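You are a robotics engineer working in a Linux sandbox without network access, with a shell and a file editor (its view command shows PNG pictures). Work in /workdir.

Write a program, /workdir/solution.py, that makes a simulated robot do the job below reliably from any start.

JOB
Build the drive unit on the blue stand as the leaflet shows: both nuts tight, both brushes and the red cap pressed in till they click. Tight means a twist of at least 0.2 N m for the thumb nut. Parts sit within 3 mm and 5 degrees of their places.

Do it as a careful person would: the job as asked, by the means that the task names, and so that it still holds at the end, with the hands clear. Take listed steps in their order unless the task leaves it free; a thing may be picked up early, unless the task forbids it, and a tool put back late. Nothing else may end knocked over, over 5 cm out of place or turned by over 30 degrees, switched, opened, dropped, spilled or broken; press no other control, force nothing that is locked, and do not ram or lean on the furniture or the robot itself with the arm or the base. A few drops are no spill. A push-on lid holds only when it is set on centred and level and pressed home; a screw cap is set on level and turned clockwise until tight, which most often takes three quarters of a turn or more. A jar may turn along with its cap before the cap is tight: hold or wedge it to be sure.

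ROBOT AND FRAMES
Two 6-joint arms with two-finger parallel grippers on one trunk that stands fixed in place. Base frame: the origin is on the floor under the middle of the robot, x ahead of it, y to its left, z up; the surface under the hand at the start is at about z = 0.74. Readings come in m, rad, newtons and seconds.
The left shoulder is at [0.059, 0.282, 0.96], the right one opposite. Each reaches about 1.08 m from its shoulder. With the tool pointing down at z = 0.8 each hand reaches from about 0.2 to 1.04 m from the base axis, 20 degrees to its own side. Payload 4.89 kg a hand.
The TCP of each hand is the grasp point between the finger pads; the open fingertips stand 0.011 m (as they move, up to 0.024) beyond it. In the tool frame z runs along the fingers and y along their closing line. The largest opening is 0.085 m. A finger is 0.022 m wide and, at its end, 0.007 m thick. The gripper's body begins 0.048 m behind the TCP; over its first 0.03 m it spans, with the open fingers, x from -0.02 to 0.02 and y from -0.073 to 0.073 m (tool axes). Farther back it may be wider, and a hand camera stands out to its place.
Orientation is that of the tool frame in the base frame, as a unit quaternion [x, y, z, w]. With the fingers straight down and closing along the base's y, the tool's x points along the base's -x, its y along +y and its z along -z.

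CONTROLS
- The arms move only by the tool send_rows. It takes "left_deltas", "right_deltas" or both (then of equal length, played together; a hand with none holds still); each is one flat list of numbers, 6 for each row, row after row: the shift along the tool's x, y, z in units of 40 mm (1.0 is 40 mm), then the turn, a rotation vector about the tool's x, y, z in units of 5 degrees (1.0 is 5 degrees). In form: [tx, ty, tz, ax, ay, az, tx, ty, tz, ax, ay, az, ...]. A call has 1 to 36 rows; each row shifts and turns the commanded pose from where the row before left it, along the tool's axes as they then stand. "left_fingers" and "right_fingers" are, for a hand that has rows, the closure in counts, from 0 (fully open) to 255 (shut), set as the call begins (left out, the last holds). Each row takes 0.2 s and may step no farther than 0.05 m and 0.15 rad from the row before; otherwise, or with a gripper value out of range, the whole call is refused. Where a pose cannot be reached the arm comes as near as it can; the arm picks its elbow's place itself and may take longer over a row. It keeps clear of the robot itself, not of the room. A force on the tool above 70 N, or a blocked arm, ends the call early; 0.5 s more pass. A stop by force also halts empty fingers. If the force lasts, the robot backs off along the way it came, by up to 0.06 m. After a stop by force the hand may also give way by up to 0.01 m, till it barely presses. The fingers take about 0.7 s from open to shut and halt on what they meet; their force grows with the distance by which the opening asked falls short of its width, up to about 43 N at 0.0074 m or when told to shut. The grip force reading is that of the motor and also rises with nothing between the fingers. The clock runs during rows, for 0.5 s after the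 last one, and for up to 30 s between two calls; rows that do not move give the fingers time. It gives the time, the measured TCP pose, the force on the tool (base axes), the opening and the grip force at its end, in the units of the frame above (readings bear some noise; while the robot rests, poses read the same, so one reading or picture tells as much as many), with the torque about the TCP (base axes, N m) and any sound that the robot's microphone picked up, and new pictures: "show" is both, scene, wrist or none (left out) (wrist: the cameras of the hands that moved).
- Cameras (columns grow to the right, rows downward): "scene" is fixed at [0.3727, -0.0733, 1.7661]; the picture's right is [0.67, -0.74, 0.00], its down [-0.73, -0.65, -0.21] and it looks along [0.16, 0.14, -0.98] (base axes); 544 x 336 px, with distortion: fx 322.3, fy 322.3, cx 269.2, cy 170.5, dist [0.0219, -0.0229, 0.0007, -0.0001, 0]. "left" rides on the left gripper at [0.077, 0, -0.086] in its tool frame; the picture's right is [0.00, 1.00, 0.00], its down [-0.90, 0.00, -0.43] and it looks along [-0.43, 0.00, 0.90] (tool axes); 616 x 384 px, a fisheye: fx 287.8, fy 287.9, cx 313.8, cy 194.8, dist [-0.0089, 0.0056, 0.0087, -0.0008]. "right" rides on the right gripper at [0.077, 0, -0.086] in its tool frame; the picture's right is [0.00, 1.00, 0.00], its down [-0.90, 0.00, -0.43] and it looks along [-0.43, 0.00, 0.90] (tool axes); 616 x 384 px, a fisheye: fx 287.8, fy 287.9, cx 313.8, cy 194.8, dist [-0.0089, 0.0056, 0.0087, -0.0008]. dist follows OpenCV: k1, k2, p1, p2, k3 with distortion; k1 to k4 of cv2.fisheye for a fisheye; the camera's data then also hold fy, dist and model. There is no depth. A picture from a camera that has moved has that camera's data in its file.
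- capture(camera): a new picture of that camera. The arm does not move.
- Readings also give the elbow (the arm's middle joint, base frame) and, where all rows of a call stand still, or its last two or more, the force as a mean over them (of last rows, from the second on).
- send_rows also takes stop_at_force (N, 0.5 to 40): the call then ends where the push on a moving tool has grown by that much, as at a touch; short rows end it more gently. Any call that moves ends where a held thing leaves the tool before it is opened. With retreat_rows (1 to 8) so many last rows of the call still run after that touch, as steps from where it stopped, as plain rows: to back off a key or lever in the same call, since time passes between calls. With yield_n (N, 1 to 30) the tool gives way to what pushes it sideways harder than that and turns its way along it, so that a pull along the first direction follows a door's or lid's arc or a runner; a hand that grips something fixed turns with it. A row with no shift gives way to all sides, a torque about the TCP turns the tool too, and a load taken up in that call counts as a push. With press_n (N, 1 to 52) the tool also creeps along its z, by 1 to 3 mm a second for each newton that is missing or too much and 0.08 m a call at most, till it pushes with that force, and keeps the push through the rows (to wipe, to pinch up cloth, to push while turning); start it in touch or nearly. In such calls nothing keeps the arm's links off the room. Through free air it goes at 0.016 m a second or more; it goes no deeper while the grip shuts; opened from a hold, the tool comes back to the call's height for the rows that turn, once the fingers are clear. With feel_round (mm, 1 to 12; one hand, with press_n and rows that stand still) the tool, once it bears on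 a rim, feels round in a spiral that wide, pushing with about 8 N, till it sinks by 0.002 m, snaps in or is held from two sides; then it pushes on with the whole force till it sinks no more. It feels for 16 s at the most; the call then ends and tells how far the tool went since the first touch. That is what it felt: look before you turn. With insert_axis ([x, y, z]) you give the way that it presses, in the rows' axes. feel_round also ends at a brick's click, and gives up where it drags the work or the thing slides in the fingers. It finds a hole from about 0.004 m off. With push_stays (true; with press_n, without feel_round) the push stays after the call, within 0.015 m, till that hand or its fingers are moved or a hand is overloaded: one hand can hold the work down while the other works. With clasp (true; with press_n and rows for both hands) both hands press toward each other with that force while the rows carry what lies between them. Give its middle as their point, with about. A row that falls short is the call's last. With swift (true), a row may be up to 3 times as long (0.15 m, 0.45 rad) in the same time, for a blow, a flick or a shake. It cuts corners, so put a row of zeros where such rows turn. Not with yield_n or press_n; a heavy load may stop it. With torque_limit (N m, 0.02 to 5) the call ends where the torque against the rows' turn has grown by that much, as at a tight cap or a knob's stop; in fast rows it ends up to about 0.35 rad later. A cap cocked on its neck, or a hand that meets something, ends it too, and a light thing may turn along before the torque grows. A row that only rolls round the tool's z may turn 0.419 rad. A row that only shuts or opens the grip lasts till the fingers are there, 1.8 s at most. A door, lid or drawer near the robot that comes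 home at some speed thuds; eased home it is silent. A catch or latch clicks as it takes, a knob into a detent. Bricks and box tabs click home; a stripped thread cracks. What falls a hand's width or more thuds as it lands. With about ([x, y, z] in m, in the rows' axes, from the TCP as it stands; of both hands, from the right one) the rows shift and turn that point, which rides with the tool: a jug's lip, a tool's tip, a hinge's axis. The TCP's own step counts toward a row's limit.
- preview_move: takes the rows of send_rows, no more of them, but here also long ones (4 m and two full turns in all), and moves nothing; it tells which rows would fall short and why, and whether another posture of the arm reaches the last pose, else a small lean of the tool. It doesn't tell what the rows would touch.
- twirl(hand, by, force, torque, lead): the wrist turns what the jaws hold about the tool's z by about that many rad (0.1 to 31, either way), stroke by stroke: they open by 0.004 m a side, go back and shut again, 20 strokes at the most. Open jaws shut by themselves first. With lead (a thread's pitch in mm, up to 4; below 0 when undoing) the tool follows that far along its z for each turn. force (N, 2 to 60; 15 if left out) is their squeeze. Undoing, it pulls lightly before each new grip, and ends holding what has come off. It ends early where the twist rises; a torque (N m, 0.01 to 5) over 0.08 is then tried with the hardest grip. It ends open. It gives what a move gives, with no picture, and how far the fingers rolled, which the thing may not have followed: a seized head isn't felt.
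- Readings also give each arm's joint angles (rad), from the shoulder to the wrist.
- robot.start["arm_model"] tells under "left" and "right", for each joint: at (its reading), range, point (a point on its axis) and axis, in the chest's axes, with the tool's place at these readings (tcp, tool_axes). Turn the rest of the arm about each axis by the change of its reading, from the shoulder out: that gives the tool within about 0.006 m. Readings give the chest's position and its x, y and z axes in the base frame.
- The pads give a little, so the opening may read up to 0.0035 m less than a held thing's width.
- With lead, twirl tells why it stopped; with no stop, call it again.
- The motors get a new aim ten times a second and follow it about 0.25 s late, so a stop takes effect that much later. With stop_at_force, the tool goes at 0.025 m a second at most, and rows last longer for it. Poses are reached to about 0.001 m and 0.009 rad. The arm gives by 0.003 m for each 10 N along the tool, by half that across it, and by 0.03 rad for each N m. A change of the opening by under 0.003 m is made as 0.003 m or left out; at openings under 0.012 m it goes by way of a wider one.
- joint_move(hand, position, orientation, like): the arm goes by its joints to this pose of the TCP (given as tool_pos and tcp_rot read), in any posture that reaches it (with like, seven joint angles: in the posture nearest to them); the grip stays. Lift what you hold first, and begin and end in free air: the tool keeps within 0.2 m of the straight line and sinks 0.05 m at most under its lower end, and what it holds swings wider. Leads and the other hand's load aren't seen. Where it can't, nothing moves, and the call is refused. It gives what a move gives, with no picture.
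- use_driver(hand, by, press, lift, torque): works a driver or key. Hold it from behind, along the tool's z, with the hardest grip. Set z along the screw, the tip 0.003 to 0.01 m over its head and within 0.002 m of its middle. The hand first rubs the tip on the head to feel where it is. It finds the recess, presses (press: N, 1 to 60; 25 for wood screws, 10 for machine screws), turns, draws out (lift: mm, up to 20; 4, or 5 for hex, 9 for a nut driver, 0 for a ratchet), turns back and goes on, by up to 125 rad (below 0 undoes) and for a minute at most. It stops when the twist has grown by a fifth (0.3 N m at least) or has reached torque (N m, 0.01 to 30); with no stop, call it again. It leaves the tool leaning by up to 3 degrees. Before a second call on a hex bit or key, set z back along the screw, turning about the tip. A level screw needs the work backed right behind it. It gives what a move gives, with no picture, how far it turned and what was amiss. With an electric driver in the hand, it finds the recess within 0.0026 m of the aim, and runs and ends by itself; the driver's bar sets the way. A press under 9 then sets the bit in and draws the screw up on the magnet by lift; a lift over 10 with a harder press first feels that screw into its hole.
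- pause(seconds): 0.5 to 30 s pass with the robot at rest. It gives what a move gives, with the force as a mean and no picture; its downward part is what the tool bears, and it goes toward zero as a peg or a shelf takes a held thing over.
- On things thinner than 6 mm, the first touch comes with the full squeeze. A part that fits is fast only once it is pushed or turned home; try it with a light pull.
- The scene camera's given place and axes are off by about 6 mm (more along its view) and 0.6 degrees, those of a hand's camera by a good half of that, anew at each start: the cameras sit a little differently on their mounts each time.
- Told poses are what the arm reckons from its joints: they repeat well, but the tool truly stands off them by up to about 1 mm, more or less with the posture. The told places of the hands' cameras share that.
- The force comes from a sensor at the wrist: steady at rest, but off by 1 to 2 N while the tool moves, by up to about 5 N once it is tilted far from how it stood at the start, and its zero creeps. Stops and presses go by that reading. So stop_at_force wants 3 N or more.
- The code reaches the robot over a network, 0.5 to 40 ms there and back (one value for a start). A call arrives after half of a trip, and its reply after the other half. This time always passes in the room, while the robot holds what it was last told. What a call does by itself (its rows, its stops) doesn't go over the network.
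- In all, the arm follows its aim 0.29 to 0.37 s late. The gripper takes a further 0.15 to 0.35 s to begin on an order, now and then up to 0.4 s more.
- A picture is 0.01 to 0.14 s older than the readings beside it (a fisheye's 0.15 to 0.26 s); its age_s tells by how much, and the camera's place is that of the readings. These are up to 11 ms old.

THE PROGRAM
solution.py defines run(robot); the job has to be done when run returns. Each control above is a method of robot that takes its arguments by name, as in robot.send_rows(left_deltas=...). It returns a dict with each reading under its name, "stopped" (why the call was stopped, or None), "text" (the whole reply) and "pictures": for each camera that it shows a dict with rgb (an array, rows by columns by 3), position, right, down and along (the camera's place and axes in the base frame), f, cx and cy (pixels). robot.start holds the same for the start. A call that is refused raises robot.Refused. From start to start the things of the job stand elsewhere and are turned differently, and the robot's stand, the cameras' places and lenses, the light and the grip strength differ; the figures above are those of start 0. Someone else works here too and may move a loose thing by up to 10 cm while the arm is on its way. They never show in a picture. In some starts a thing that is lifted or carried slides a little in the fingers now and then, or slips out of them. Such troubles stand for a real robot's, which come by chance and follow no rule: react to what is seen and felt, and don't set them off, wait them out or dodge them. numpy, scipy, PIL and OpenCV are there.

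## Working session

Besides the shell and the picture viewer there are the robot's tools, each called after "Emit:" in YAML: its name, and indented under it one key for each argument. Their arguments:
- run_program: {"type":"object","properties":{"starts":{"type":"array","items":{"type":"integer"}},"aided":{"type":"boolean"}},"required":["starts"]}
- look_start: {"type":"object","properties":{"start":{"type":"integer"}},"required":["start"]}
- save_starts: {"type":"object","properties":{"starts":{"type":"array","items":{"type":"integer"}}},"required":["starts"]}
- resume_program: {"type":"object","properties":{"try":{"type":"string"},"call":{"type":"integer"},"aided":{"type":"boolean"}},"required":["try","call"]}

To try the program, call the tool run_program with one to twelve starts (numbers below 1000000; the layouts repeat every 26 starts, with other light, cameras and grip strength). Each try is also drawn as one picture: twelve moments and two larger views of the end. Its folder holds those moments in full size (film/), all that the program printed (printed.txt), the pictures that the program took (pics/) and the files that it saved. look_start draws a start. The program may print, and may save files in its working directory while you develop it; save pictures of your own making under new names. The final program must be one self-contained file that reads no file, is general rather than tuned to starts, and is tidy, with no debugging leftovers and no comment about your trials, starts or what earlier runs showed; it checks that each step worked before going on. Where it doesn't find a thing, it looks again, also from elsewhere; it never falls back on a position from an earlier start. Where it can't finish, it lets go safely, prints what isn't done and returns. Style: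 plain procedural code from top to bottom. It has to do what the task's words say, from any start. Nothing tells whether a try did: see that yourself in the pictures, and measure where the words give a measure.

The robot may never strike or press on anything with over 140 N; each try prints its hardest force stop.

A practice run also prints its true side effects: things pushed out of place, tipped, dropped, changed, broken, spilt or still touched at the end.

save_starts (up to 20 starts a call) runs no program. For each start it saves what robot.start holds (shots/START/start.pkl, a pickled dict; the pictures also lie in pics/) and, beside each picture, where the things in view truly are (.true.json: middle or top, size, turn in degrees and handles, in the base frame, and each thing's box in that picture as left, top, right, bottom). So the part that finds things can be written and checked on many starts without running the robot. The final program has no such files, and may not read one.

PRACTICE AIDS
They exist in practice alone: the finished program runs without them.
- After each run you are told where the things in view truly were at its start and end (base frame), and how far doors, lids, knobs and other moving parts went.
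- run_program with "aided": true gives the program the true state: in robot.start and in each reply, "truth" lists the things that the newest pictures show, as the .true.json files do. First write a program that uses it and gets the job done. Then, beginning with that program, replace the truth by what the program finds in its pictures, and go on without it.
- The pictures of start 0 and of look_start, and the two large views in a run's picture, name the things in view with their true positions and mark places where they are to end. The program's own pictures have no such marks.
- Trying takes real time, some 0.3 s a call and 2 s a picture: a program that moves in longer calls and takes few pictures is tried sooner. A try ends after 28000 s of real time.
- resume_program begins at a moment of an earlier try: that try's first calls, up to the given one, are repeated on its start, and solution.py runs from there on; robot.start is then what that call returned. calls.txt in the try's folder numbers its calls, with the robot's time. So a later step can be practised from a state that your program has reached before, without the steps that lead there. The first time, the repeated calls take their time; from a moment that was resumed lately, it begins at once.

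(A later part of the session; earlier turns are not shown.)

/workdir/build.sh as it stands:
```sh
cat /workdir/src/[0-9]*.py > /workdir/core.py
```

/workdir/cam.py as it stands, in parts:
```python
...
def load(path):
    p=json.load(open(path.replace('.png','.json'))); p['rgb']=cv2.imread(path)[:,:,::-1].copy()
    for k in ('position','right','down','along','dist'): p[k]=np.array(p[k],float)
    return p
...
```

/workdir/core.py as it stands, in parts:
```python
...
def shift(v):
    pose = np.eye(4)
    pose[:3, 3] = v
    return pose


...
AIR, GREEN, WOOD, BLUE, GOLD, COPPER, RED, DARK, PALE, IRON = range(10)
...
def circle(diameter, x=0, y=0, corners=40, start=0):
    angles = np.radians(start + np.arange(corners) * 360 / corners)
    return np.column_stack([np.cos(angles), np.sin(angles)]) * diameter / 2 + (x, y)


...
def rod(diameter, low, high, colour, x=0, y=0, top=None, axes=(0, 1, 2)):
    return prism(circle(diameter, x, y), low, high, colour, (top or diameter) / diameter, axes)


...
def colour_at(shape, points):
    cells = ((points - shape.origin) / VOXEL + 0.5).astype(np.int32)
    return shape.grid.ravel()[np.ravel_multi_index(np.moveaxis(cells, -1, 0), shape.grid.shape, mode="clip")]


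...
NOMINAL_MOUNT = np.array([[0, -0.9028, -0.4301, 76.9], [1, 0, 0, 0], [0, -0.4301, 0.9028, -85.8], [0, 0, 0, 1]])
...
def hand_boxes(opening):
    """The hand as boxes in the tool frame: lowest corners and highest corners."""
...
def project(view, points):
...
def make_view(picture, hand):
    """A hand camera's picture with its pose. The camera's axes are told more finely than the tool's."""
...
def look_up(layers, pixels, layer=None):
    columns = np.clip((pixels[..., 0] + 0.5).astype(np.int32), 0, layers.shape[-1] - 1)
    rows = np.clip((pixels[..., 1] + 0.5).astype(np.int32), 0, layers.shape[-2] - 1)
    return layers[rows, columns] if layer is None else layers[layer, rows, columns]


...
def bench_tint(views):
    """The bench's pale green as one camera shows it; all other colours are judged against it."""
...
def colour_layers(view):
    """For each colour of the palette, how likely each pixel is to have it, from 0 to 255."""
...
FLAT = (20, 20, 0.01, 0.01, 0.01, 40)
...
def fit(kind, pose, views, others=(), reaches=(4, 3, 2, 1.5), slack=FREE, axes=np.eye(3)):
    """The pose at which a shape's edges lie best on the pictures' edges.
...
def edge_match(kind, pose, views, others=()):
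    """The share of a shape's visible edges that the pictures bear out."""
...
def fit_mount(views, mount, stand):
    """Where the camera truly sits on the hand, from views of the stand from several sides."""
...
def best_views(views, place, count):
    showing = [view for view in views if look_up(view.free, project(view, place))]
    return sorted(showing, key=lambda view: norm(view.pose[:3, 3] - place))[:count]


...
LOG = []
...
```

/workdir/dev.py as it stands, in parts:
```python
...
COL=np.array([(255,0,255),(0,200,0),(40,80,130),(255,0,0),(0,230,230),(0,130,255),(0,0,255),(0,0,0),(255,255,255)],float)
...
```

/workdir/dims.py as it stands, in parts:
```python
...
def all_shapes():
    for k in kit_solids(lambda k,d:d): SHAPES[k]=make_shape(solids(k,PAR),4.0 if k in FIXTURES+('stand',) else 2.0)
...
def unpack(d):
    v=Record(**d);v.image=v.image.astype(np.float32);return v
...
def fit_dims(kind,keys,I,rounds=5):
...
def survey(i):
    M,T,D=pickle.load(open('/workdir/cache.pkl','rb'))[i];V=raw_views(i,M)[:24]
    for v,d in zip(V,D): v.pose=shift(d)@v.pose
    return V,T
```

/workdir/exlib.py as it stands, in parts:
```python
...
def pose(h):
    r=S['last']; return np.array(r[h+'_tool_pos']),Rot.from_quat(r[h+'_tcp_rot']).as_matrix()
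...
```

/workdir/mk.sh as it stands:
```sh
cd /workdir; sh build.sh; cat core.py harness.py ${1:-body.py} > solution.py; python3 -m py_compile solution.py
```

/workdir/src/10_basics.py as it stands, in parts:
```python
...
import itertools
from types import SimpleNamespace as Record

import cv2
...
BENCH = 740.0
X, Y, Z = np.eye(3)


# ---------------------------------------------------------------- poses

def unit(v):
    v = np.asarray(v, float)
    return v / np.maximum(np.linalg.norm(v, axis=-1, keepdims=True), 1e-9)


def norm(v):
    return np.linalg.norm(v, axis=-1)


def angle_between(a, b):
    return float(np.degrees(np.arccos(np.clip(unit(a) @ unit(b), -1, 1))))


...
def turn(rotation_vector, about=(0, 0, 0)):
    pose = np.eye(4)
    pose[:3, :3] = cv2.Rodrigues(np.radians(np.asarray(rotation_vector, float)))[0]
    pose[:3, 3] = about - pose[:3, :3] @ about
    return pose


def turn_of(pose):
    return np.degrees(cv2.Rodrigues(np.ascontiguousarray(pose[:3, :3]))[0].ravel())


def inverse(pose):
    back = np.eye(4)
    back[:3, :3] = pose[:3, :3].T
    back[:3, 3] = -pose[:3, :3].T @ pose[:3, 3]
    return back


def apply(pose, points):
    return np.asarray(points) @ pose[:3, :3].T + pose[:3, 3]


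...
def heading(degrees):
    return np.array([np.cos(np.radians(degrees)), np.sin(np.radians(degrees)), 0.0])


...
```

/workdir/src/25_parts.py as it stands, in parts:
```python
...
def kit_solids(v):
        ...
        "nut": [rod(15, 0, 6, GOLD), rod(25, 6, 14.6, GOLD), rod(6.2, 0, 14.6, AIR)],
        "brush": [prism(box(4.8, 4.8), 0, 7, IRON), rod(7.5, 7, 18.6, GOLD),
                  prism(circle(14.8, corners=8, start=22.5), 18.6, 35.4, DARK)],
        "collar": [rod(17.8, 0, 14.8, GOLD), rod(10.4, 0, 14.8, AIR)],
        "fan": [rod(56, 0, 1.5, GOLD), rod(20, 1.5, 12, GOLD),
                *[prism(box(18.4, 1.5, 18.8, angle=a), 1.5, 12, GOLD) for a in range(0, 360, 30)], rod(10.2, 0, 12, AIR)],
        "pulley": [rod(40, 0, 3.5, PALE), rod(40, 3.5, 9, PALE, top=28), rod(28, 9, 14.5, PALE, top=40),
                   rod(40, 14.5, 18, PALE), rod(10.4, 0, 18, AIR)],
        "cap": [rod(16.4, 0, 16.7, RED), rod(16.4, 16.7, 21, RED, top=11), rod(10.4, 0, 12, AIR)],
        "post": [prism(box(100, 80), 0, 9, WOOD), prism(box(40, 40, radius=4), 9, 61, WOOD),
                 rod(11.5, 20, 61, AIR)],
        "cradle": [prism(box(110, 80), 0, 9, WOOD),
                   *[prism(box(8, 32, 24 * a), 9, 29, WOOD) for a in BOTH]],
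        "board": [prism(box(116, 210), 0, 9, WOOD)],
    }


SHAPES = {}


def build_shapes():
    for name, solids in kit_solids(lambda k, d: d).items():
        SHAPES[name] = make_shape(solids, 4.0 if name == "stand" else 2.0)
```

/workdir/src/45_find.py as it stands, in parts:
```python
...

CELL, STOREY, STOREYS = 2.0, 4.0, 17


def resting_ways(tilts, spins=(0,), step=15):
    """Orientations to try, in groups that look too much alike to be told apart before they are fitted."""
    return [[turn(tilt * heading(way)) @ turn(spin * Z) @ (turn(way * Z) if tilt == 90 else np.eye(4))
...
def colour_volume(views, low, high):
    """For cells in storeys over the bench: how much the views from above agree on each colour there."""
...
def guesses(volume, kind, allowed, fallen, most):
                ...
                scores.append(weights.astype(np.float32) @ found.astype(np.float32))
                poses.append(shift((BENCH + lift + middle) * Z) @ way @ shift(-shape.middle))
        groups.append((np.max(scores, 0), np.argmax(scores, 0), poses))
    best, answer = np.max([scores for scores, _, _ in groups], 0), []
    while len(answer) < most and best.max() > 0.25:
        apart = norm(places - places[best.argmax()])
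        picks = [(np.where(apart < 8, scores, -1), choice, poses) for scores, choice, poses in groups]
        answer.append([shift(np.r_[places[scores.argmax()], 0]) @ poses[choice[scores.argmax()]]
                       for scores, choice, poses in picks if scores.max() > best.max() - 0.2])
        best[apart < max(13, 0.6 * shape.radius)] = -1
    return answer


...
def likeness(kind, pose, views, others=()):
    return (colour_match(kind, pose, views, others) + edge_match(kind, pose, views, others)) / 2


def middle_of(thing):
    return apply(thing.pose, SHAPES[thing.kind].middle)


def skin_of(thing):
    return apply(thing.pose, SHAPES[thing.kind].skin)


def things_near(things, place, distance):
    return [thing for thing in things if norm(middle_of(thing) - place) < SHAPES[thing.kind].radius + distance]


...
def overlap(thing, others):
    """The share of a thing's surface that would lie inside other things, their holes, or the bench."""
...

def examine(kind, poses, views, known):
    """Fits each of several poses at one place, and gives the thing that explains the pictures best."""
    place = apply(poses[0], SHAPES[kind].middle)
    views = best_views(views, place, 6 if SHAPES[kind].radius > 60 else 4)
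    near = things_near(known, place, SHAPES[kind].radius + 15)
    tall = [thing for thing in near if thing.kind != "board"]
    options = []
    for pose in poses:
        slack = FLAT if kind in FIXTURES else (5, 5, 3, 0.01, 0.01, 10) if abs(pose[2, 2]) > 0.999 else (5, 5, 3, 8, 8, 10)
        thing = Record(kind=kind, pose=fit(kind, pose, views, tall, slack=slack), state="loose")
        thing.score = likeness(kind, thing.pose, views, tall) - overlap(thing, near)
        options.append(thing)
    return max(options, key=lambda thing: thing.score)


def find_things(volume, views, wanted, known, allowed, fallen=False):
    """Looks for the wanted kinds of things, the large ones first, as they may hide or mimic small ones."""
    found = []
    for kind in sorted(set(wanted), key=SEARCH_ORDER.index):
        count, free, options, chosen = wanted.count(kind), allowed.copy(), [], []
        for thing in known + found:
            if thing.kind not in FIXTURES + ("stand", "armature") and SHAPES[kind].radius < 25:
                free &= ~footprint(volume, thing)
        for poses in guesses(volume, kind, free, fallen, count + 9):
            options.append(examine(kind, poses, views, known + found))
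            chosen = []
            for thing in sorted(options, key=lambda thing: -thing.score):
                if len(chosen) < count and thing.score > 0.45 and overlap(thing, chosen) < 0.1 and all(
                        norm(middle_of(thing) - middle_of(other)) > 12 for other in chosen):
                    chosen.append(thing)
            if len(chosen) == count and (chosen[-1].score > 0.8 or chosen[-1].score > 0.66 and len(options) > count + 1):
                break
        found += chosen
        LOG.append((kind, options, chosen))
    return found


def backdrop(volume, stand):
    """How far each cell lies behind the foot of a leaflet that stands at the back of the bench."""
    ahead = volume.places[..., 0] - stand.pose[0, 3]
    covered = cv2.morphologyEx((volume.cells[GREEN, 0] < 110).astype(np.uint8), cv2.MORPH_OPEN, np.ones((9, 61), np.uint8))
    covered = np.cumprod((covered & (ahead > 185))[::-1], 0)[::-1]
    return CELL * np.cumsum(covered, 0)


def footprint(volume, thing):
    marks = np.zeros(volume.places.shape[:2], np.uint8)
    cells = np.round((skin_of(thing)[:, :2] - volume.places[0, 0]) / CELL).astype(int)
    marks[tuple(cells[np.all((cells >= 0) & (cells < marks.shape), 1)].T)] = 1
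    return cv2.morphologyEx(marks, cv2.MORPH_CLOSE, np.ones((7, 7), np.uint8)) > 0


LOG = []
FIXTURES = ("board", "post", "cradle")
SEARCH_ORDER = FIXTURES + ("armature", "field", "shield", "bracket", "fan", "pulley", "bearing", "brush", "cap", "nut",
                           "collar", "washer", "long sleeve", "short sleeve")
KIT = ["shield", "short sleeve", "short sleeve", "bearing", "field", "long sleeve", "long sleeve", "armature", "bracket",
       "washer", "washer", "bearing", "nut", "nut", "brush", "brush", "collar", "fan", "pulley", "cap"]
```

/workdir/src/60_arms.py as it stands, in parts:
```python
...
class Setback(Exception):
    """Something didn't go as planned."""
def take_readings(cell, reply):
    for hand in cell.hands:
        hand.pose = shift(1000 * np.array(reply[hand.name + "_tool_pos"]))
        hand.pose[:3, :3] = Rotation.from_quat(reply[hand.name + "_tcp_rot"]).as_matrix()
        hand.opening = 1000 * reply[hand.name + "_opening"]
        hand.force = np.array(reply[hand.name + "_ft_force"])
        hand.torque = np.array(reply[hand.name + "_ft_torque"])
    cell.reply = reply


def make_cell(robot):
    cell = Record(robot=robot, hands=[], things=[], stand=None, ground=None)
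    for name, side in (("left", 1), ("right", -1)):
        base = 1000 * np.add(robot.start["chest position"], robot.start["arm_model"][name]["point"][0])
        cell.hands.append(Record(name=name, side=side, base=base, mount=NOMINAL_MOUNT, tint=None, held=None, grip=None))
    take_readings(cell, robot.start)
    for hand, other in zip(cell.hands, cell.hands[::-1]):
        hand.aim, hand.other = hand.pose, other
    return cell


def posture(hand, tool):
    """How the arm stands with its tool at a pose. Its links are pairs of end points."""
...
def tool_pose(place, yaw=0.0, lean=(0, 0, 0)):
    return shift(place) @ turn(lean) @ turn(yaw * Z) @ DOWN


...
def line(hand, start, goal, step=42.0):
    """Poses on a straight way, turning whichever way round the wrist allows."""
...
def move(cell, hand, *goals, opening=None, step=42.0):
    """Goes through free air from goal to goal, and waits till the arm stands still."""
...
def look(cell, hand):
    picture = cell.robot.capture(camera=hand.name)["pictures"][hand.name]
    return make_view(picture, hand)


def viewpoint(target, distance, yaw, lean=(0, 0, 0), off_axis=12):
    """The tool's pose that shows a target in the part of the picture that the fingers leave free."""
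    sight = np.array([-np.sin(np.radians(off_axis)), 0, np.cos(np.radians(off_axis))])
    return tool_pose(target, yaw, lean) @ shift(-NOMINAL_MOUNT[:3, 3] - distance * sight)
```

View /workdir/view/d.png

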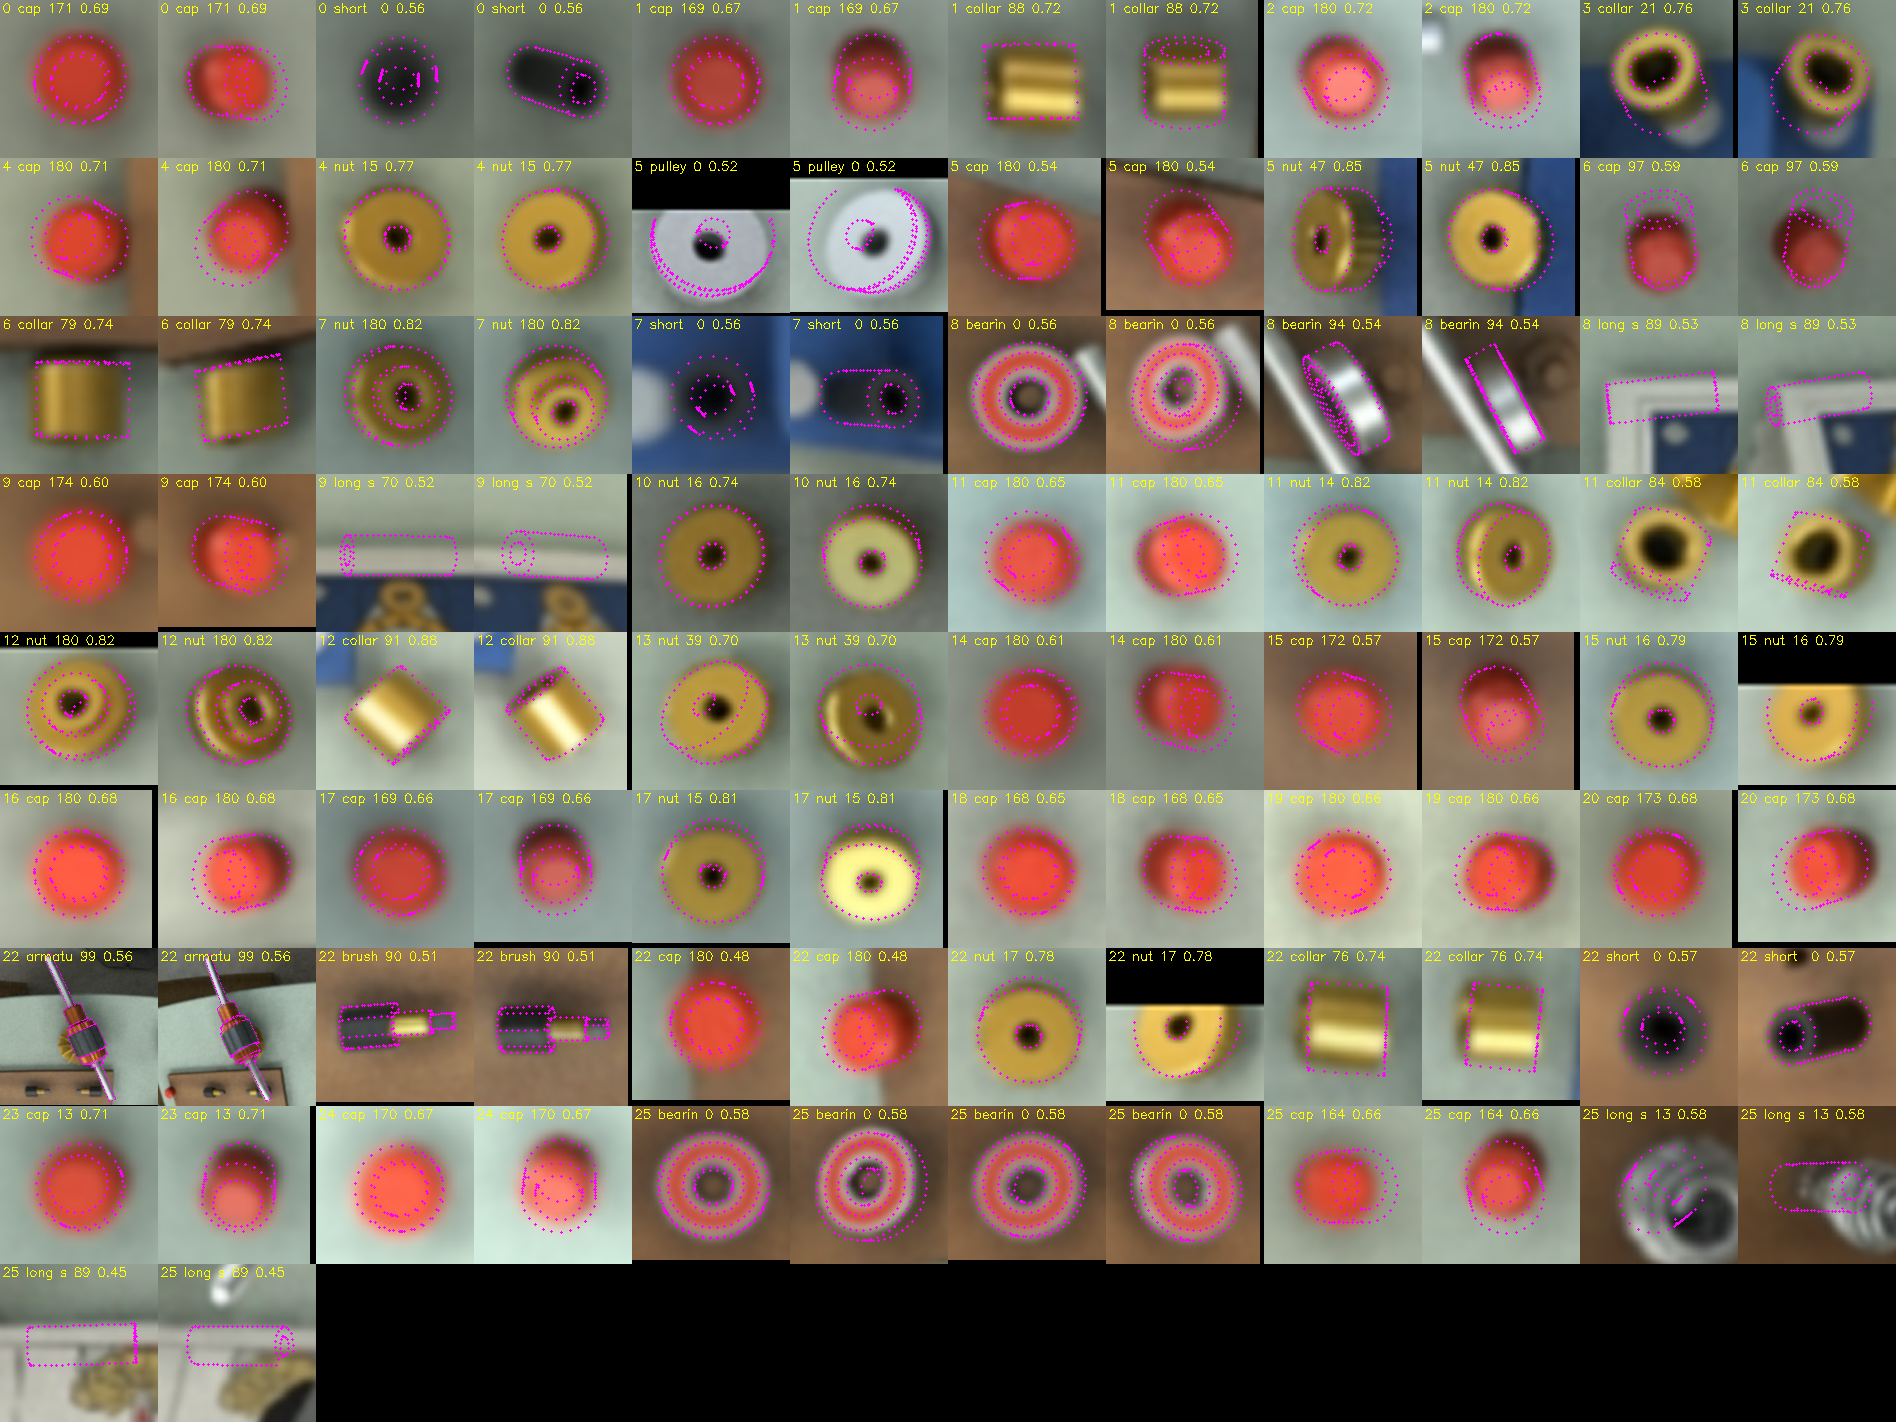

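```bash
cd /workdir && python3 - <<'EOF'
s=open('/workdir/src/25_parts.py').read()
s=s.replace("[rod(16.4, 0, 16.7, RED), rod(16.4, 16.7, 21, RED, top=11), rod(10.4, 0, 12, AIR)]","[rod(v('Cd', 17), 0, v('C1', 12), RED), rod(v('Cd', 17), v('C1', 12), v('C2', 16), RED, top=v('Ct', 11)), rod(10.4, 0, 10, AIR)]")
open('/workdir/src/25_parts.py','w').write(s)
EOF
cat > t3.py <<'EOF'
from dims import *
all_shapes();I=[]
D=pickle.load(open('runs/011_start7/D.pkl','rb'));W=[unpack(v) for v in D['cap'][0][1]]
I.append([fit('cap',shift((698,211,746.3)),W,slack=FLAT,reaches=(6,4,3,2)),W,FLAT]);fit_dims('cap','Cd C1 C2 Ct'.split(),I,8);print(I[0][0][:3,3])
for i in (0,1,2,4,11,14,16,17,18,19,20,24):
    V,T=survey(i);f=[f for f in pickle.load(open(f'/tmp/F{i}.pkl','rb')) if f.kind=='cap'][0];c=f.pose[:3,3];W=best_views(V,c,6)
    I.append([fit('cap',shift((c[0],c[1],740)),W,slack=FLAT),W,FLAT])
fit_dims('cap','Cd C1 C2 Ct'.split(),I,6)
EOF
python3 t3.py
```

```text
cap {'Cd': 17.0, 'C1': 11.1, 'C2': 14.4, 'Ct': 11.2} [0.84]
[697.97 208.29 746.3 ]
cap {'Cd': 16.2, 'C1': 10.7, 'C2': 10.9, 'Ct': 16.9} [0.7, 0.68, 0.75, 0.81, 0.72, 0.69, 0.64, 0.8, 0.74, 0.76, 0.73, 0.73, 0.78]
```

```bash
cd /workdir && python3 - <<'EOF'
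s=open('/workdir/src/25_parts.py').read()
s=s.replace("[rod(v('Cd', 17), 0, v('C1', 12), RED), rod(v('Cd', 17), v('C1', 12), v('C2', 16), RED, top=v('Ct', 11)), rod(10.4, 0, 10, AIR)]","[rod(17, 0, 11.1, RED), rod(17, 11.1, 14.5, RED, top=11.2), rod(10.4, 0, 10, AIR)]")
s=s.replace('''SHAPES = {}
''','''FIXTURES = ("board", "post", "cradle")
KIT = ["shield", "short sleeve", "short sleeve", "bearing", "field", "long sleeve", "long sleeve", "armature", "bracket",
       "washer", "washer", "bearing", "nut", "nut", "brush", "brush", "collar", "fan", "pulley", "cap"]
SHAPES = {}
''').replace('4.0 if name == "stand" else 2.0','4.0 if name in FIXTURES + ("stand",) else 2.0')
open('/workdir/src/25_parts.py','w').write(s)
s=open('/workdir/src/10_basics.py').read()
s=s.replace("from types import SimpleNamespace as Record\n","").replace('''X, Y, Z = np.eye(3)
''','''X, Y, Z = np.eye(3)


class Record:
    def __init__(self, **fields):
        self.__dict__.update(fields)
''')
open('/workdir/src/10_basics.py','w').write(s)
s=open('/workdir/src/45_find.py').read()
s=s[:s.index('LOG = []')]+'LOG = []\n\n\n'
s=s.replace("CELL, STOREY, STOREYS = 2.0, 4.0, 17\n",'''CELL, STOREY, STOREYS = 2.0, 4.0, 17
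PEDESTALS = {"bearing": 6, "washer": 8}
SEARCH_ORDER = FIXTURES + ("armature", "field", "shield", "bracket", "fan", "pulley", "bearing", "brush", "cap", "nut",
                           "collar", "washer", "long sleeve", "short sleeve")
''')
s=s.replace("for scores, choice, poses in picks if scores.max() > best.max() - 0.2])","for number, (scores, choice, poses) in enumerate(picks)\n                       if number == 0 or scores.max() > best.max() - 0.3])")
a=s.index('def examine');b=s.index('def find_things')
s=s[:a]+'''def supports(kind, place, known):
    """The heights of the flat surfaces that a thing at this place could rest on."""
    heights = [BENCH]
    for thing in known:
        spots = apply(inverse(thing.pose), np.column_stack([circle(8, *place[:2], corners=8), np.full(8, BENCH + 3)]))
        if thing.kind in FIXTURES + ("stand",) and kind not in FIXTURES and colour_at(SHAPES[thing.kind], spots).any():
            heights.append(BENCH + (6 if thing.kind == "stand" else 9))
            if thing.kind == "board" and kind in PEDESTALS:
                heights.append(heights[-1] + PEDESTALS[kind])
    return heights


def examine(kind, poses, views, known):
    """Fits each of several poses at one place, and gives the thing that explains the pictures best."""
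    shape = SHAPES[kind]
    place = apply(poses[0], shape.middle)
    views = best_views(views, place, 6 if shape.radius > 60 else 4)
    near = things_near(known, place, shape.radius + 15)
    tall = [thing for thing in near if thing.kind != "board"]
    reaches = (5, 4, 3, 2, 1.5)
    options = []
    for pose in poses:
        fits = [] if kind in FIXTURES else [(fit(kind, pose, views, tall, reaches, (5, 5, 4, 6, 6, 10)), 0)]
        if min(abs(pose[2, 2]), 1 - abs(pose[2, 2])) < 1e-6 and kind != "armature":
            lowest = apply(pose, shape.corners)[:, 2].min()
            fits += [(fit(kind, shift((height - lowest) * Z) @ pose, views, tall, reaches, FLAT), 0.04)
                     for height in supports(kind, place, near)]
        for fitted, bonus in fits:
            thing = Record(kind=kind, pose=fitted, state="loose")
            thing.score = likeness(kind, fitted, views, tall) - overlap(thing, near) + bonus
            options.append(thing)
    return max(options, key=lambda thing: thing.score + 0.02 * thing.pose[2, 2])


'''+s[b:]
open('/workdir/src/45_find.py','w').write(s)
s=open('/workdir/src/60_arms.py').read()
s=s.replace('shift(1000 * np.array(reply[hand.name + "_tool_pos"]))','shift(1000 * np.array(reply[hand.name + "_tool_pos"]) + hand.offset)').replace("mount=NOMINAL_MOUNT, tint=None, held=None, grip=None))","offset=np.zeros(3), mount=NOMINAL_MOUNT, tint=None,\n                                 held=None, grip=None))").replace("stand=None, ground=None","stand=None, clutter=np.zeros((0, 3))")
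open('/workdir/src/60_arms.py','w').write(s)
EOF
cat > src/65_clear.py <<'EOF'
# ---------------------------------------------------------------- keeping clear of things

LINK_RADII = np.array([62, 52, 43, 43, 41])


def obstacles(cell, *but):
    """Points on everything that stands on the bench."""
    return np.vstack([cell.clutter] + [skin_of(thing) for thing in cell.things if thing.state != "held" and thing not in but])


def hand_points(opening, spacing=16):
    return np.vstack([list(itertools.product(*[np.linspace(a, b, 2 + int((b - a) / spacing)) for a, b in zip(low, high)]))
                      for low, high in zip(*hand_boxes(opening))])


def hand_room(tool, opening, points, most=10.0):
    """How near the hand comes to any of the points, up to a distance that is ample."""
    local = (points - tool[:3, 3]) @ tool[:3, :3]
    room = most
    for low, high in zip(*hand_boxes(opening)):
        near = local[(local[:, 2] < high[2] + room) & (local[:, 0] > low[0] - room) & (local[:, 0] < high[0] + room)]
        if len(near):
            room = min(room, norm(np.maximum(np.maximum(low - near, near - high), 0)).min())
    return room


def link_distances(links, points):
    starts, ways = links[:, None, 0], links[:, None, 1] - links[:, None, 0]
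    along = np.clip(np.sum((points - starts) * ways, -1) / np.sum(ways ** 2, -1), 0, 1)
    return norm(points - starts - along[..., None] * ways) - LINK_RADII[:, None]


def arm_room(hand, tool, points):
    links = posture(hand, tool).links
    points = points[points[:, 2] > links[..., 2].min() - 70][::5]
    return link_distances(links, points).min(initial=links[..., 2].min() - 60 - BENCH)


def height_map(points, margin):
    heights = np.full((300, 400), BENCH, np.float32)
    np.maximum.at(heights, map_cells(points), points[:, 2])
    return cv2.dilate(heights, cv2.getStructuringElement(cv2.MORPH_ELLIPSE, (margin // 2 + 1,) * 2))


def map_cells(points):
    return tuple(np.clip(((points[:, :2] + (0, 800)) / 4).astype(int), 0, (299, 399)).T)


def safe_height(cell, hand, tools, margin=16):
    """The lowest height of the TCP at which the hand and its load clear everything in all these poses."""
    heights, body = height_map(obstacles(cell), margin), hand_points(hand.opening if hand.held else 85)
    if hand.held:
        body = np.vstack([body, apply(hand.grip, SHAPES[hand.held.kind].skin[:400])])
    else:
        body = np.vstack([body, hand_points(20)])
    height = BENCH
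    for tool in tools:
        wrist = [np.linspace(a, b, 8) + way for a, b in posture(hand, tool).links[2:]
                 for way in (-36 * Z, *(28 * heading(90 * k) - 24 * Z for k in range(4)))]
        points = np.vstack([apply(tool, body), *wrist])
        height = max(height, tool[2, 3] + np.max(heights[map_cells(points)] - points[:, 2]) + 0.75 * margin)
    return height


def at_least(tool, height):
    return shift(max(0, height - tool[2, 3]) * Z) @ tool


def cross_over(cell, hand, goal, *then, opening=None, lowest=BENCH):
    """Goes straight up as far as needed, across, and straight down to the goal."""
    height = max(lowest, safe_height(cell, hand, [hand.aim] + line(hand, hand.aim, goal, 15)))
    move(cell, hand, at_least(hand.aim, height), at_least(goal, height), goal, *then, opening=opening)


def park(cell, hand):
    place = tool_pose(hand.base + (330, 110 * hand.side, 70))
    if norm(hand.aim[:3, 3] - place[:3, 3]) > 10:
        cross_over(cell, hand, place, lowest=BENCH + 220)


def travel(cell, hand, goal, *then, opening=None):
    park(cell, hand.other)
    far = norm(goal[:2, 3] - hand.aim[:2, 3]) > 130
    from_afar = abs(hand.aim[1, 3]) > 500 and hand.aim[2, 3] > BENCH + 250
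    cross_over(cell, hand, goal, *then, opening=opening, lowest=BENCH + (220 if from_afar else 100 if far else 0))


EOF
cat > src/70_survey.py <<'EOF'
# ---------------------------------------------------------------- getting to know the bench

def look_from(cell, hand, tool):
    """A picture from that pose, or from as much higher and nearer as it takes."""
    tool = at_least(tool, safe_height(cell, hand, [tool]))
    while posture(hand, tool).spare < 14:
        tool = shift(10 * unit((hand.base - tool[:3, 3]) * (1, 1, 0))) @ tool
        tool = at_least(tool, safe_height(cell, hand, [tool]))
    travel(cell, hand, tool, opening=85)
    return look(cell, hand)


def blue_patch(views):
    """The middle of the blue patch in front of the robot that is most like the stand's plate."""
    places = np.mgrid[350:900:4, -300:350:4, BENCH + 15:BENCH + 16][..., 0].transpose(1, 2, 0)
    blue, seen = np.zeros((2, *places.shape[:2]))
    for view in views:
        pixels = project(view, places)
        weights = look_up(view.free, pixels) / norm(places - view.pose[:3, 3]) ** 2
        blue += weights * look_up(colour_layers(view), pixels, BLUE) / 255
        seen += weights
    blue = ndimage.gaussian_filter(blue / np.maximum(seen, 1e-12), 9)
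    return places[np.unravel_index(blue.argmax(), blue.shape)] if blue.max() > 0.5 else None


def calibrate(cell, hand, place):
    """Learns the camera's true mount and colour cast from views round the stand, and gives the stand's pose."""
    views = [look_from(cell, hand, viewpoint(place, 285, yaw, lean)) for yaw, lean in (
        (0, (0, 0, 0)), (0, (24, 0, 0)), (0, (0, -24, 0)), (0, (-24, 0, 0)), (90, (0, -8, 0)), (-90, (0, -8, 0)))]
    hand.tint = bench_tint(views)
    for view in views:
        view.tint = hand.tint
    place = blue_patch(views)
    if place is None:
        raise Setback("the blue stand is not where it seemed to be")
    stand = max((fit("stand", shift((place[0] + ahead, place[1], BENCH)) @ turn(yaw * Z), views[:1], (), (14, 10, 7, 4, 2), FLAT)
                 for yaw in range(0, 180, 15) for ahead in (-8, 0)), key=lambda pose: edge_match("stand", pose, views[:1]))
    hand.mount, stand = fit_mount(views, hand.mount, stand)
    if edge_match("stand", stand, views) < 0.5:
        raise Setback("the blue stand could not be made out")
    return stand


def find_stand(cell):
    cell.clutter = np.mgrid[300:960:12, -450:600:12, BENCH + 130:BENCH + 131].reshape(3, -1).T
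    views = []
    for hand in cell.hands:
        views.append(make_view(cell.robot.start["pictures"][hand.name], hand))
        views[-1].tint = hand.tint = bench_tint(views[-1:])
    for ahead, aside in ((560, 0), (720, 0), (420, 0), (600, 200), (600, -200)):
        views.append(look_from(cell, cell.hands[1], tool_pose((ahead, aside, BENCH + 290))))
        place = blue_patch(views)
        if place is not None:
            stands = [calibrate(cell, hand, place) for hand in cell.hands[::-1]]
            cell.stand = Record(kind="stand", pose=stands[0].copy(), state="fixed")
            cell.stand.pose[:3, 3] = (stands[0][:3, 3] + stands[1][:3, 3]) / 2
            cell.things.append(cell.stand)
            for hand, stand in zip(cell.hands[::-1], stands):
                hand.offset = cell.stand.pose[:3, 3] - stand[:3, 3]
                hand.aim = shift(hand.offset) @ hand.aim
            return
    raise Setback("the blue stand was not found")


def nearer_hand(cell, place):
    return min(cell.hands, key=lambda hand: norm(hand.base[:2] - place[:2]))


def survey_views(cell):
    views = []
    for column, aside in enumerate((400, 265, 130, -5, -140, -275)):
        for ahead in (-240, -125, -10, 105)[::-1 if column % 2 else 1]:
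            hand = cell.hands[0 if aside > 0 else 1]
            views.append(look_from(cell, hand, viewpoint(cell.stand.pose[:3, 3] + (ahead, aside, 0), 285, 0, off_axis=0)))
    return views


def grown(mask, millimetres):
    return ndimage.distance_transform_edt(~mask) * CELL <= millimetres if mask.any() else mask


def note_clutter(cell, volume, bench, behind):
    """Keeps points for what is no part of the kit: leaflets, pegs and whatever else covers the bench."""
    known = np.any([footprint(volume, thing) for thing in cell.things], 0)
    covered = bench & (volume.cells[GREEN, 0] < 60) & (volume.cells[AIR, 0] < 200) & (behind == 0) & ~grown(known, 10)
    covered = ndimage.binary_opening(covered, iterations=2)[::2, ::2]
    places, behind = volume.places[::2, ::2], behind[::2, ::2]
    blocks = [np.column_stack([places[covered], np.full(covered.sum(), BENCH + height)]) for height in (15, 30, 45)]
    feet = places[(behind > 0) & (behind <= 2 * CELL)]
    blocks += [np.column_stack([feet + (0.66 * height - 2, 0), np.full(len(feet), BENCH + height)]) for height in range(0, 260, 5)]
    for board in cell.things:
        if board.kind == "board":
            rows = (-28, 32) if board.pose[1, 3] > cell.stand.pose[1, 3] else (32,)
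            blocks += [apply(board.pose, np.column_stack([circle(5, x, y, 6), np.full(6, height)]))
                       for x in rows for y in (-81, -27, 27, 81) for height in (14, 19)]
    cell.clutter = np.vstack(blocks)


def survey(cell, wanted, fallen=False):
    """Looks over the whole bench for the wanted kinds of things."""
    views = survey_views(cell)
    middle = cell.stand.pose[:3, 3]
    volume = colour_volume(views, middle - (290, 400, 0), middle + (310, 560, 0))
    green = ndimage.binary_opening(volume.cells[GREEN, 0] > 180, iterations=3)
    bench = np.outer(green.mean(1) > 0.05, green.mean(0) > 0.1)
    behind = backdrop(volume, cell.stand)
    allowed = bench & ~grown(behind > 0, 8)
    cell.things += find_things(volume, views, [kind for kind in wanted if kind in FIXTURES], cell.things, allowed)
    own_wood = np.any([footprint(volume, thing) for thing in cell.things], 0)
    other_wood = ndimage.binary_opening(bench & (volume.cells[WOOD, 2] > 128) & ~grown(own_wood, 25), iterations=3)
    allowed &= grown(~grown(other_wood, 30), 30)
    cell.things += find_things(volume, views, [kind for kind in wanted if kind not in FIXTURES], cell.things, allowed, fallen)
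    note_clutter(cell, volume, bench, behind)
    cell.area = Record(places=volume.places, allowed=allowed)
    return views


EOF
cat > harness.py <<'EOF'
# ---- dev harness (not part of the final program)
import pickle, json, os, time
np.set_printoptions(precision=2,suppress=True,linewidth=200)
NAME={'end shield':'shield','field stack':'field','motor armature':'armature','brush bracket':'bracket','ball bearing':'bearing','thick washer':'washer','shaft collar':'collar','cooling fan':'fan','belt pulley':'pulley','thumb nut':'nut','carbon brush':'brush'}
def kind_of(n): return NAME.get(n,'cap' if 'cap' in n else 'brush' if 'brush' in n else n)
def pack(v):
    d=dict(v.__dict__);d['image']=np.clip(d['image']+.5,0,255).astype(np.uint8);d['colours']=None;return d
class Spy:
    def __init__(s,robot,n=0): s.r=robot;s.start=robot.start;s.Refused=robot.Refused;s.n=n;s.truth=robot.start.get('truth')
    def __getattr__(s,name):
        def f(**k):
            s.n+=1;r=getattr(s.r,name)(**k)
            if r.get('truth'): s.truth=r['truth']
            return r
        return f
class _P(pickle.Pickler):
    def persistent_id(s,o): return 'R' if o is Record else None
class _U(pickle.Unpickler):
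    def persistent_load(s,i): return Record
def save_state(cell,tag):
    r=cell.robot;cell.robot=None;cell.n=r.n
    with open(f'state_{r.n}.pkl','wb') as f: _P(f).dump(cell)
    cell.robot=r;print(f'== state {r.n}: {tag}',flush=True)
def load_state(robot,path):
    cell=_U(open(path,'rb')).load()
    if robot is not None: cell.robot=Spy(robot,cell.n)
    return cell
def true_of(cell,kind,near):
    T=[t for t in cell.robot.truth or [] if kind_of(t['name'])==kind]
    if not T: return None
    t=min(T,key=lambda t:norm(np.array(t['centre'])*1000-near));return np.array(t['centre'])*1000,t['tilt'],t['yaw']
def show(cell):
    print('; '.join(f"{t.kind} {middle_of(t).round().astype(int)} t{angle_between(t.pose[:3,2],Z):.0f} s{getattr(t,'score',1):.2f}" for t in cell.things))
EOF
cat > body.py <<'EOF'
def run(robot):
    build_shapes();cell=make_cell(Spy(robot));t=time.time()
    find_stand(cell);print(cell.stand.pose[:3,3],turn_of(cell.stand.pose),[h.offset for h in cell.hands],time.time()-t)
    V=survey(cell,['board','board','post','cradle']+KIT);pickle.dump([pack(v) for v in V],open('V.pkl','wb'));show(cell);print(time.time()-t)
    take_readings(cell,cell.robot.pause(seconds=.5));save_state(cell,'surveyed')
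EOF
sh mk.sh
```

```text
(no output)
```

Emit:
run_program:
  starts: [20]
  aided: true

```text
start 20: the program ran to its end; ended at 136 s after 78 calls; force stops 0; side effects: none; picture: runs/012_start20/film.png
truly, at the start (base frame, m): end shield middle [0.653, 0.159, 0.803], turned -3.0 degrees; field stack middle [0.719, 0.3, 0.763], turned -50.0 degrees; motor armature middle [0.703, -0.194, 0.76], turned 84.0 degrees; brush bracket middle [0.743, -0.087, 0.757], turned 173.0 degrees; ball bearing middle [0.587, -0.136, 0.759], turned -98.0 degrees; short sleeve middle [0.535, -0.07, 0.753], turned -72.0 degrees; long sleeve middle [0.547, 0.338, 0.757], turned 141.0 degrees; thick washer middle [0.507, 0.281, 0.758], turned -90.0 degrees; ball bearing middle [0.579, -0.19, 0.759], turned -98.0 degrees; short sleeve middle [0.456, 0.081, 0.753], turned 70.0 degrees; long sleeve middle [0.637, 0.247, 0.757], turned 122.0 degrees; thick washer middle [0.507, 0.227, 0.758], turned -90.0 degrees; shaft collar middle [0.406, 0.123, 0.747], turned 47.0 degrees; cooling fan middle [0.716, 0.015, 0.746], turned 131.0 degrees; belt pulley middle [0.421, -0.084, 0.749], turned -159.0 degrees; thumb nut middle [0.42, 0.263, 0.747], turned 86.0 degrees
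truly, at the end (base frame, m): end shield middle [0.653, 0.159, 0.803], turned -3.0 degrees; field stack middle [0.719, 0.3, 0.763], turned -50.0 degrees; motor armature middle [0.703, -0.194, 0.76], turned 84.0 degrees; brush bracket middle [0.743, -0.087, 0.757], turned 173.0 degrees; ball bearing middle [0.587, -0.136, 0.759], turned -98.0 degrees; short sleeve middle [0.535, -0.07, 0.753], turned -72.0 degrees; long sleeve middle [0.547, 0.338, 0.757], turned 141.0 degrees; thick washer middle [0.507, 0.281, 0.758], turned -90.0 degrees; ball bearing middle [0.579, -0.19, 0.759], turned -98.0 degrees; short sleeve middle [0.456, 0.081, 0.753], turned 70.0 degrees; long sleeve middle [0.637, 0.247, 0.757], turned 122.0 degrees; thick washer middle [0.507, 0.227, 0.758], turned -90.0 degrees; shaft collar middle [0.406, 0.123, 0.747], turned 47.0 degrees; cooling fan middle [0.716, 0.015, 0.746], turned 131.0 degrees; belt pulley middle [0.421, -0.084, 0.749], turned -159.0 degrees; thumb nut middle [0.42, 0.263, 0.747], turned 86.0 degrees
[615.37   0.19 740.  ] [ 0.    0.   90.11] [array([-0.21,  0.1 ,  0.  ]), array([ 0.21, -0.1 , -0.  ])] 80.31379652023315
stand [615   0 763] t0 s1.00; board [535 200 744] t0 s0.94; board [ 544 -211  744] t0 s0.91; post [ 704 -263  770] t0 s0.92; cradle [ 711 -135  754] t0 s0.80; armature [ 703 -194  759] t91 s0.72; field [719 300 763] t0 s0.70; shield [653 159 803] t0 s0.79; bracket [744 -87 757] t15 s0.73; fan [716  15 746] t0 s0.83; pulley [421 -84 749] t0 s0.82; bearing [ 579 -189  759] t0 s0.79; bearing [ 587 -136  760] t0 s0.75; brush [ 524 -138  756] t90 s0.77; brush [ 514 -211  756] t90 s0.74; cap [442 -29 747] t0 s0.86; nut [420 263 747] t0 s0.91; nut [779  87 747] t0 s0.85; collar [406 123 747] t0 s0.90; washer [507 227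 758] t0 s0.95; washer [507 281 758] t0 s0.94; long sleeve [638 248 758] t0 s0.81; long sleeve [ 823 -186  764] t65 s0.54; short sleeve [456  81 753] t0 s0.85; short sleeve [535 -70 754] t0 s0.83
203.75378704071045
== state 78: surveyed
```

```bash
cd /workdir && cat >> dims.py <<'EOF'
exec(open('/workdir/harness.py').read())
def offline_survey(d):
    cell=load_state(None,sorted(glob.glob(d+'/state_*.pkl'),key=lambda s:int(s.split('_')[-1][:-4]))[0]);V=[unpack(v) for v in pickle.load(open(d+'/V.pkl','rb'))]
    cell.things=[cell.stand];core.survey_views=lambda c:V;keep={};nc=core.note_clutter;core.LOG.clear()
    def spy(cell,volume,*a): keep['v']=volume;nc(cell,volume,*a)
    core.note_clutter=spy;core.survey(cell,['board','board','post','cradle']+KIT);core.note_clutter=nc
    return cell,V,keep['v']
def map_image(cell,vol):
    im=np.einsum('kij,kc->ijc',vol.cells[:9,0]/255,COL)*(0.45+0.55*cell.area.allowed[...,None])
    im=cv2.resize(im.astype(np.uint8),None,fx=2,fy=2)
    for p in cell.clutter:
        q=(p[:2]-vol.places[0,0]).astype(int)
        if 0<=q[0]<im.shape[0] and 0<=q[1]<im.shape[1]: im[q[0],q[1]]=(255,255,0)
    for t in cell.things:
        q=(middle_of(t)[:2]-vol.places[0,0]).astype(int);cv2.circle(im,(int(q[1]),int(q[0])),4,(255,0,255),-1)
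    return im[::-1,::-1]
EOF
cat > t9.py <<'EOF'
from dims import *
build_shapes();cell,V,vol=offline_survey('runs/012_start20');cv2.imwrite('view/d.png',map_image(cell,vol))
for k,o,ch in core.LOG:
    if k=='long sleeve': print([(middle_of(t).round(),round(t.score,2)) for t in o])
EOF
python3 t9.py
```

```text
[(array([607., 542., 754.]), np.float64(0.45)), (array([633., 546., 746.]), np.float64(0.48)), (array([638., 247., 758.]), np.float64(0.82)), (array([830., 489., 757.]), np.float64(0.37)), (array([831., 529., 768.]), np.float64(0.37)), (array([ 743., -190.,  758.]), np.float64(0.35)), (array([ 621., -188.,  757.]), np.float64(0.24)), (array([ 645., -191.,  754.]), np.float64(0.26)), (array([825., -88., 773.]), np.float64(0.5)), (array([829., -83., 763.]), np.float64(0.42)), (array([ 825., -187.,  759.]), np.float64(0.54))]
```

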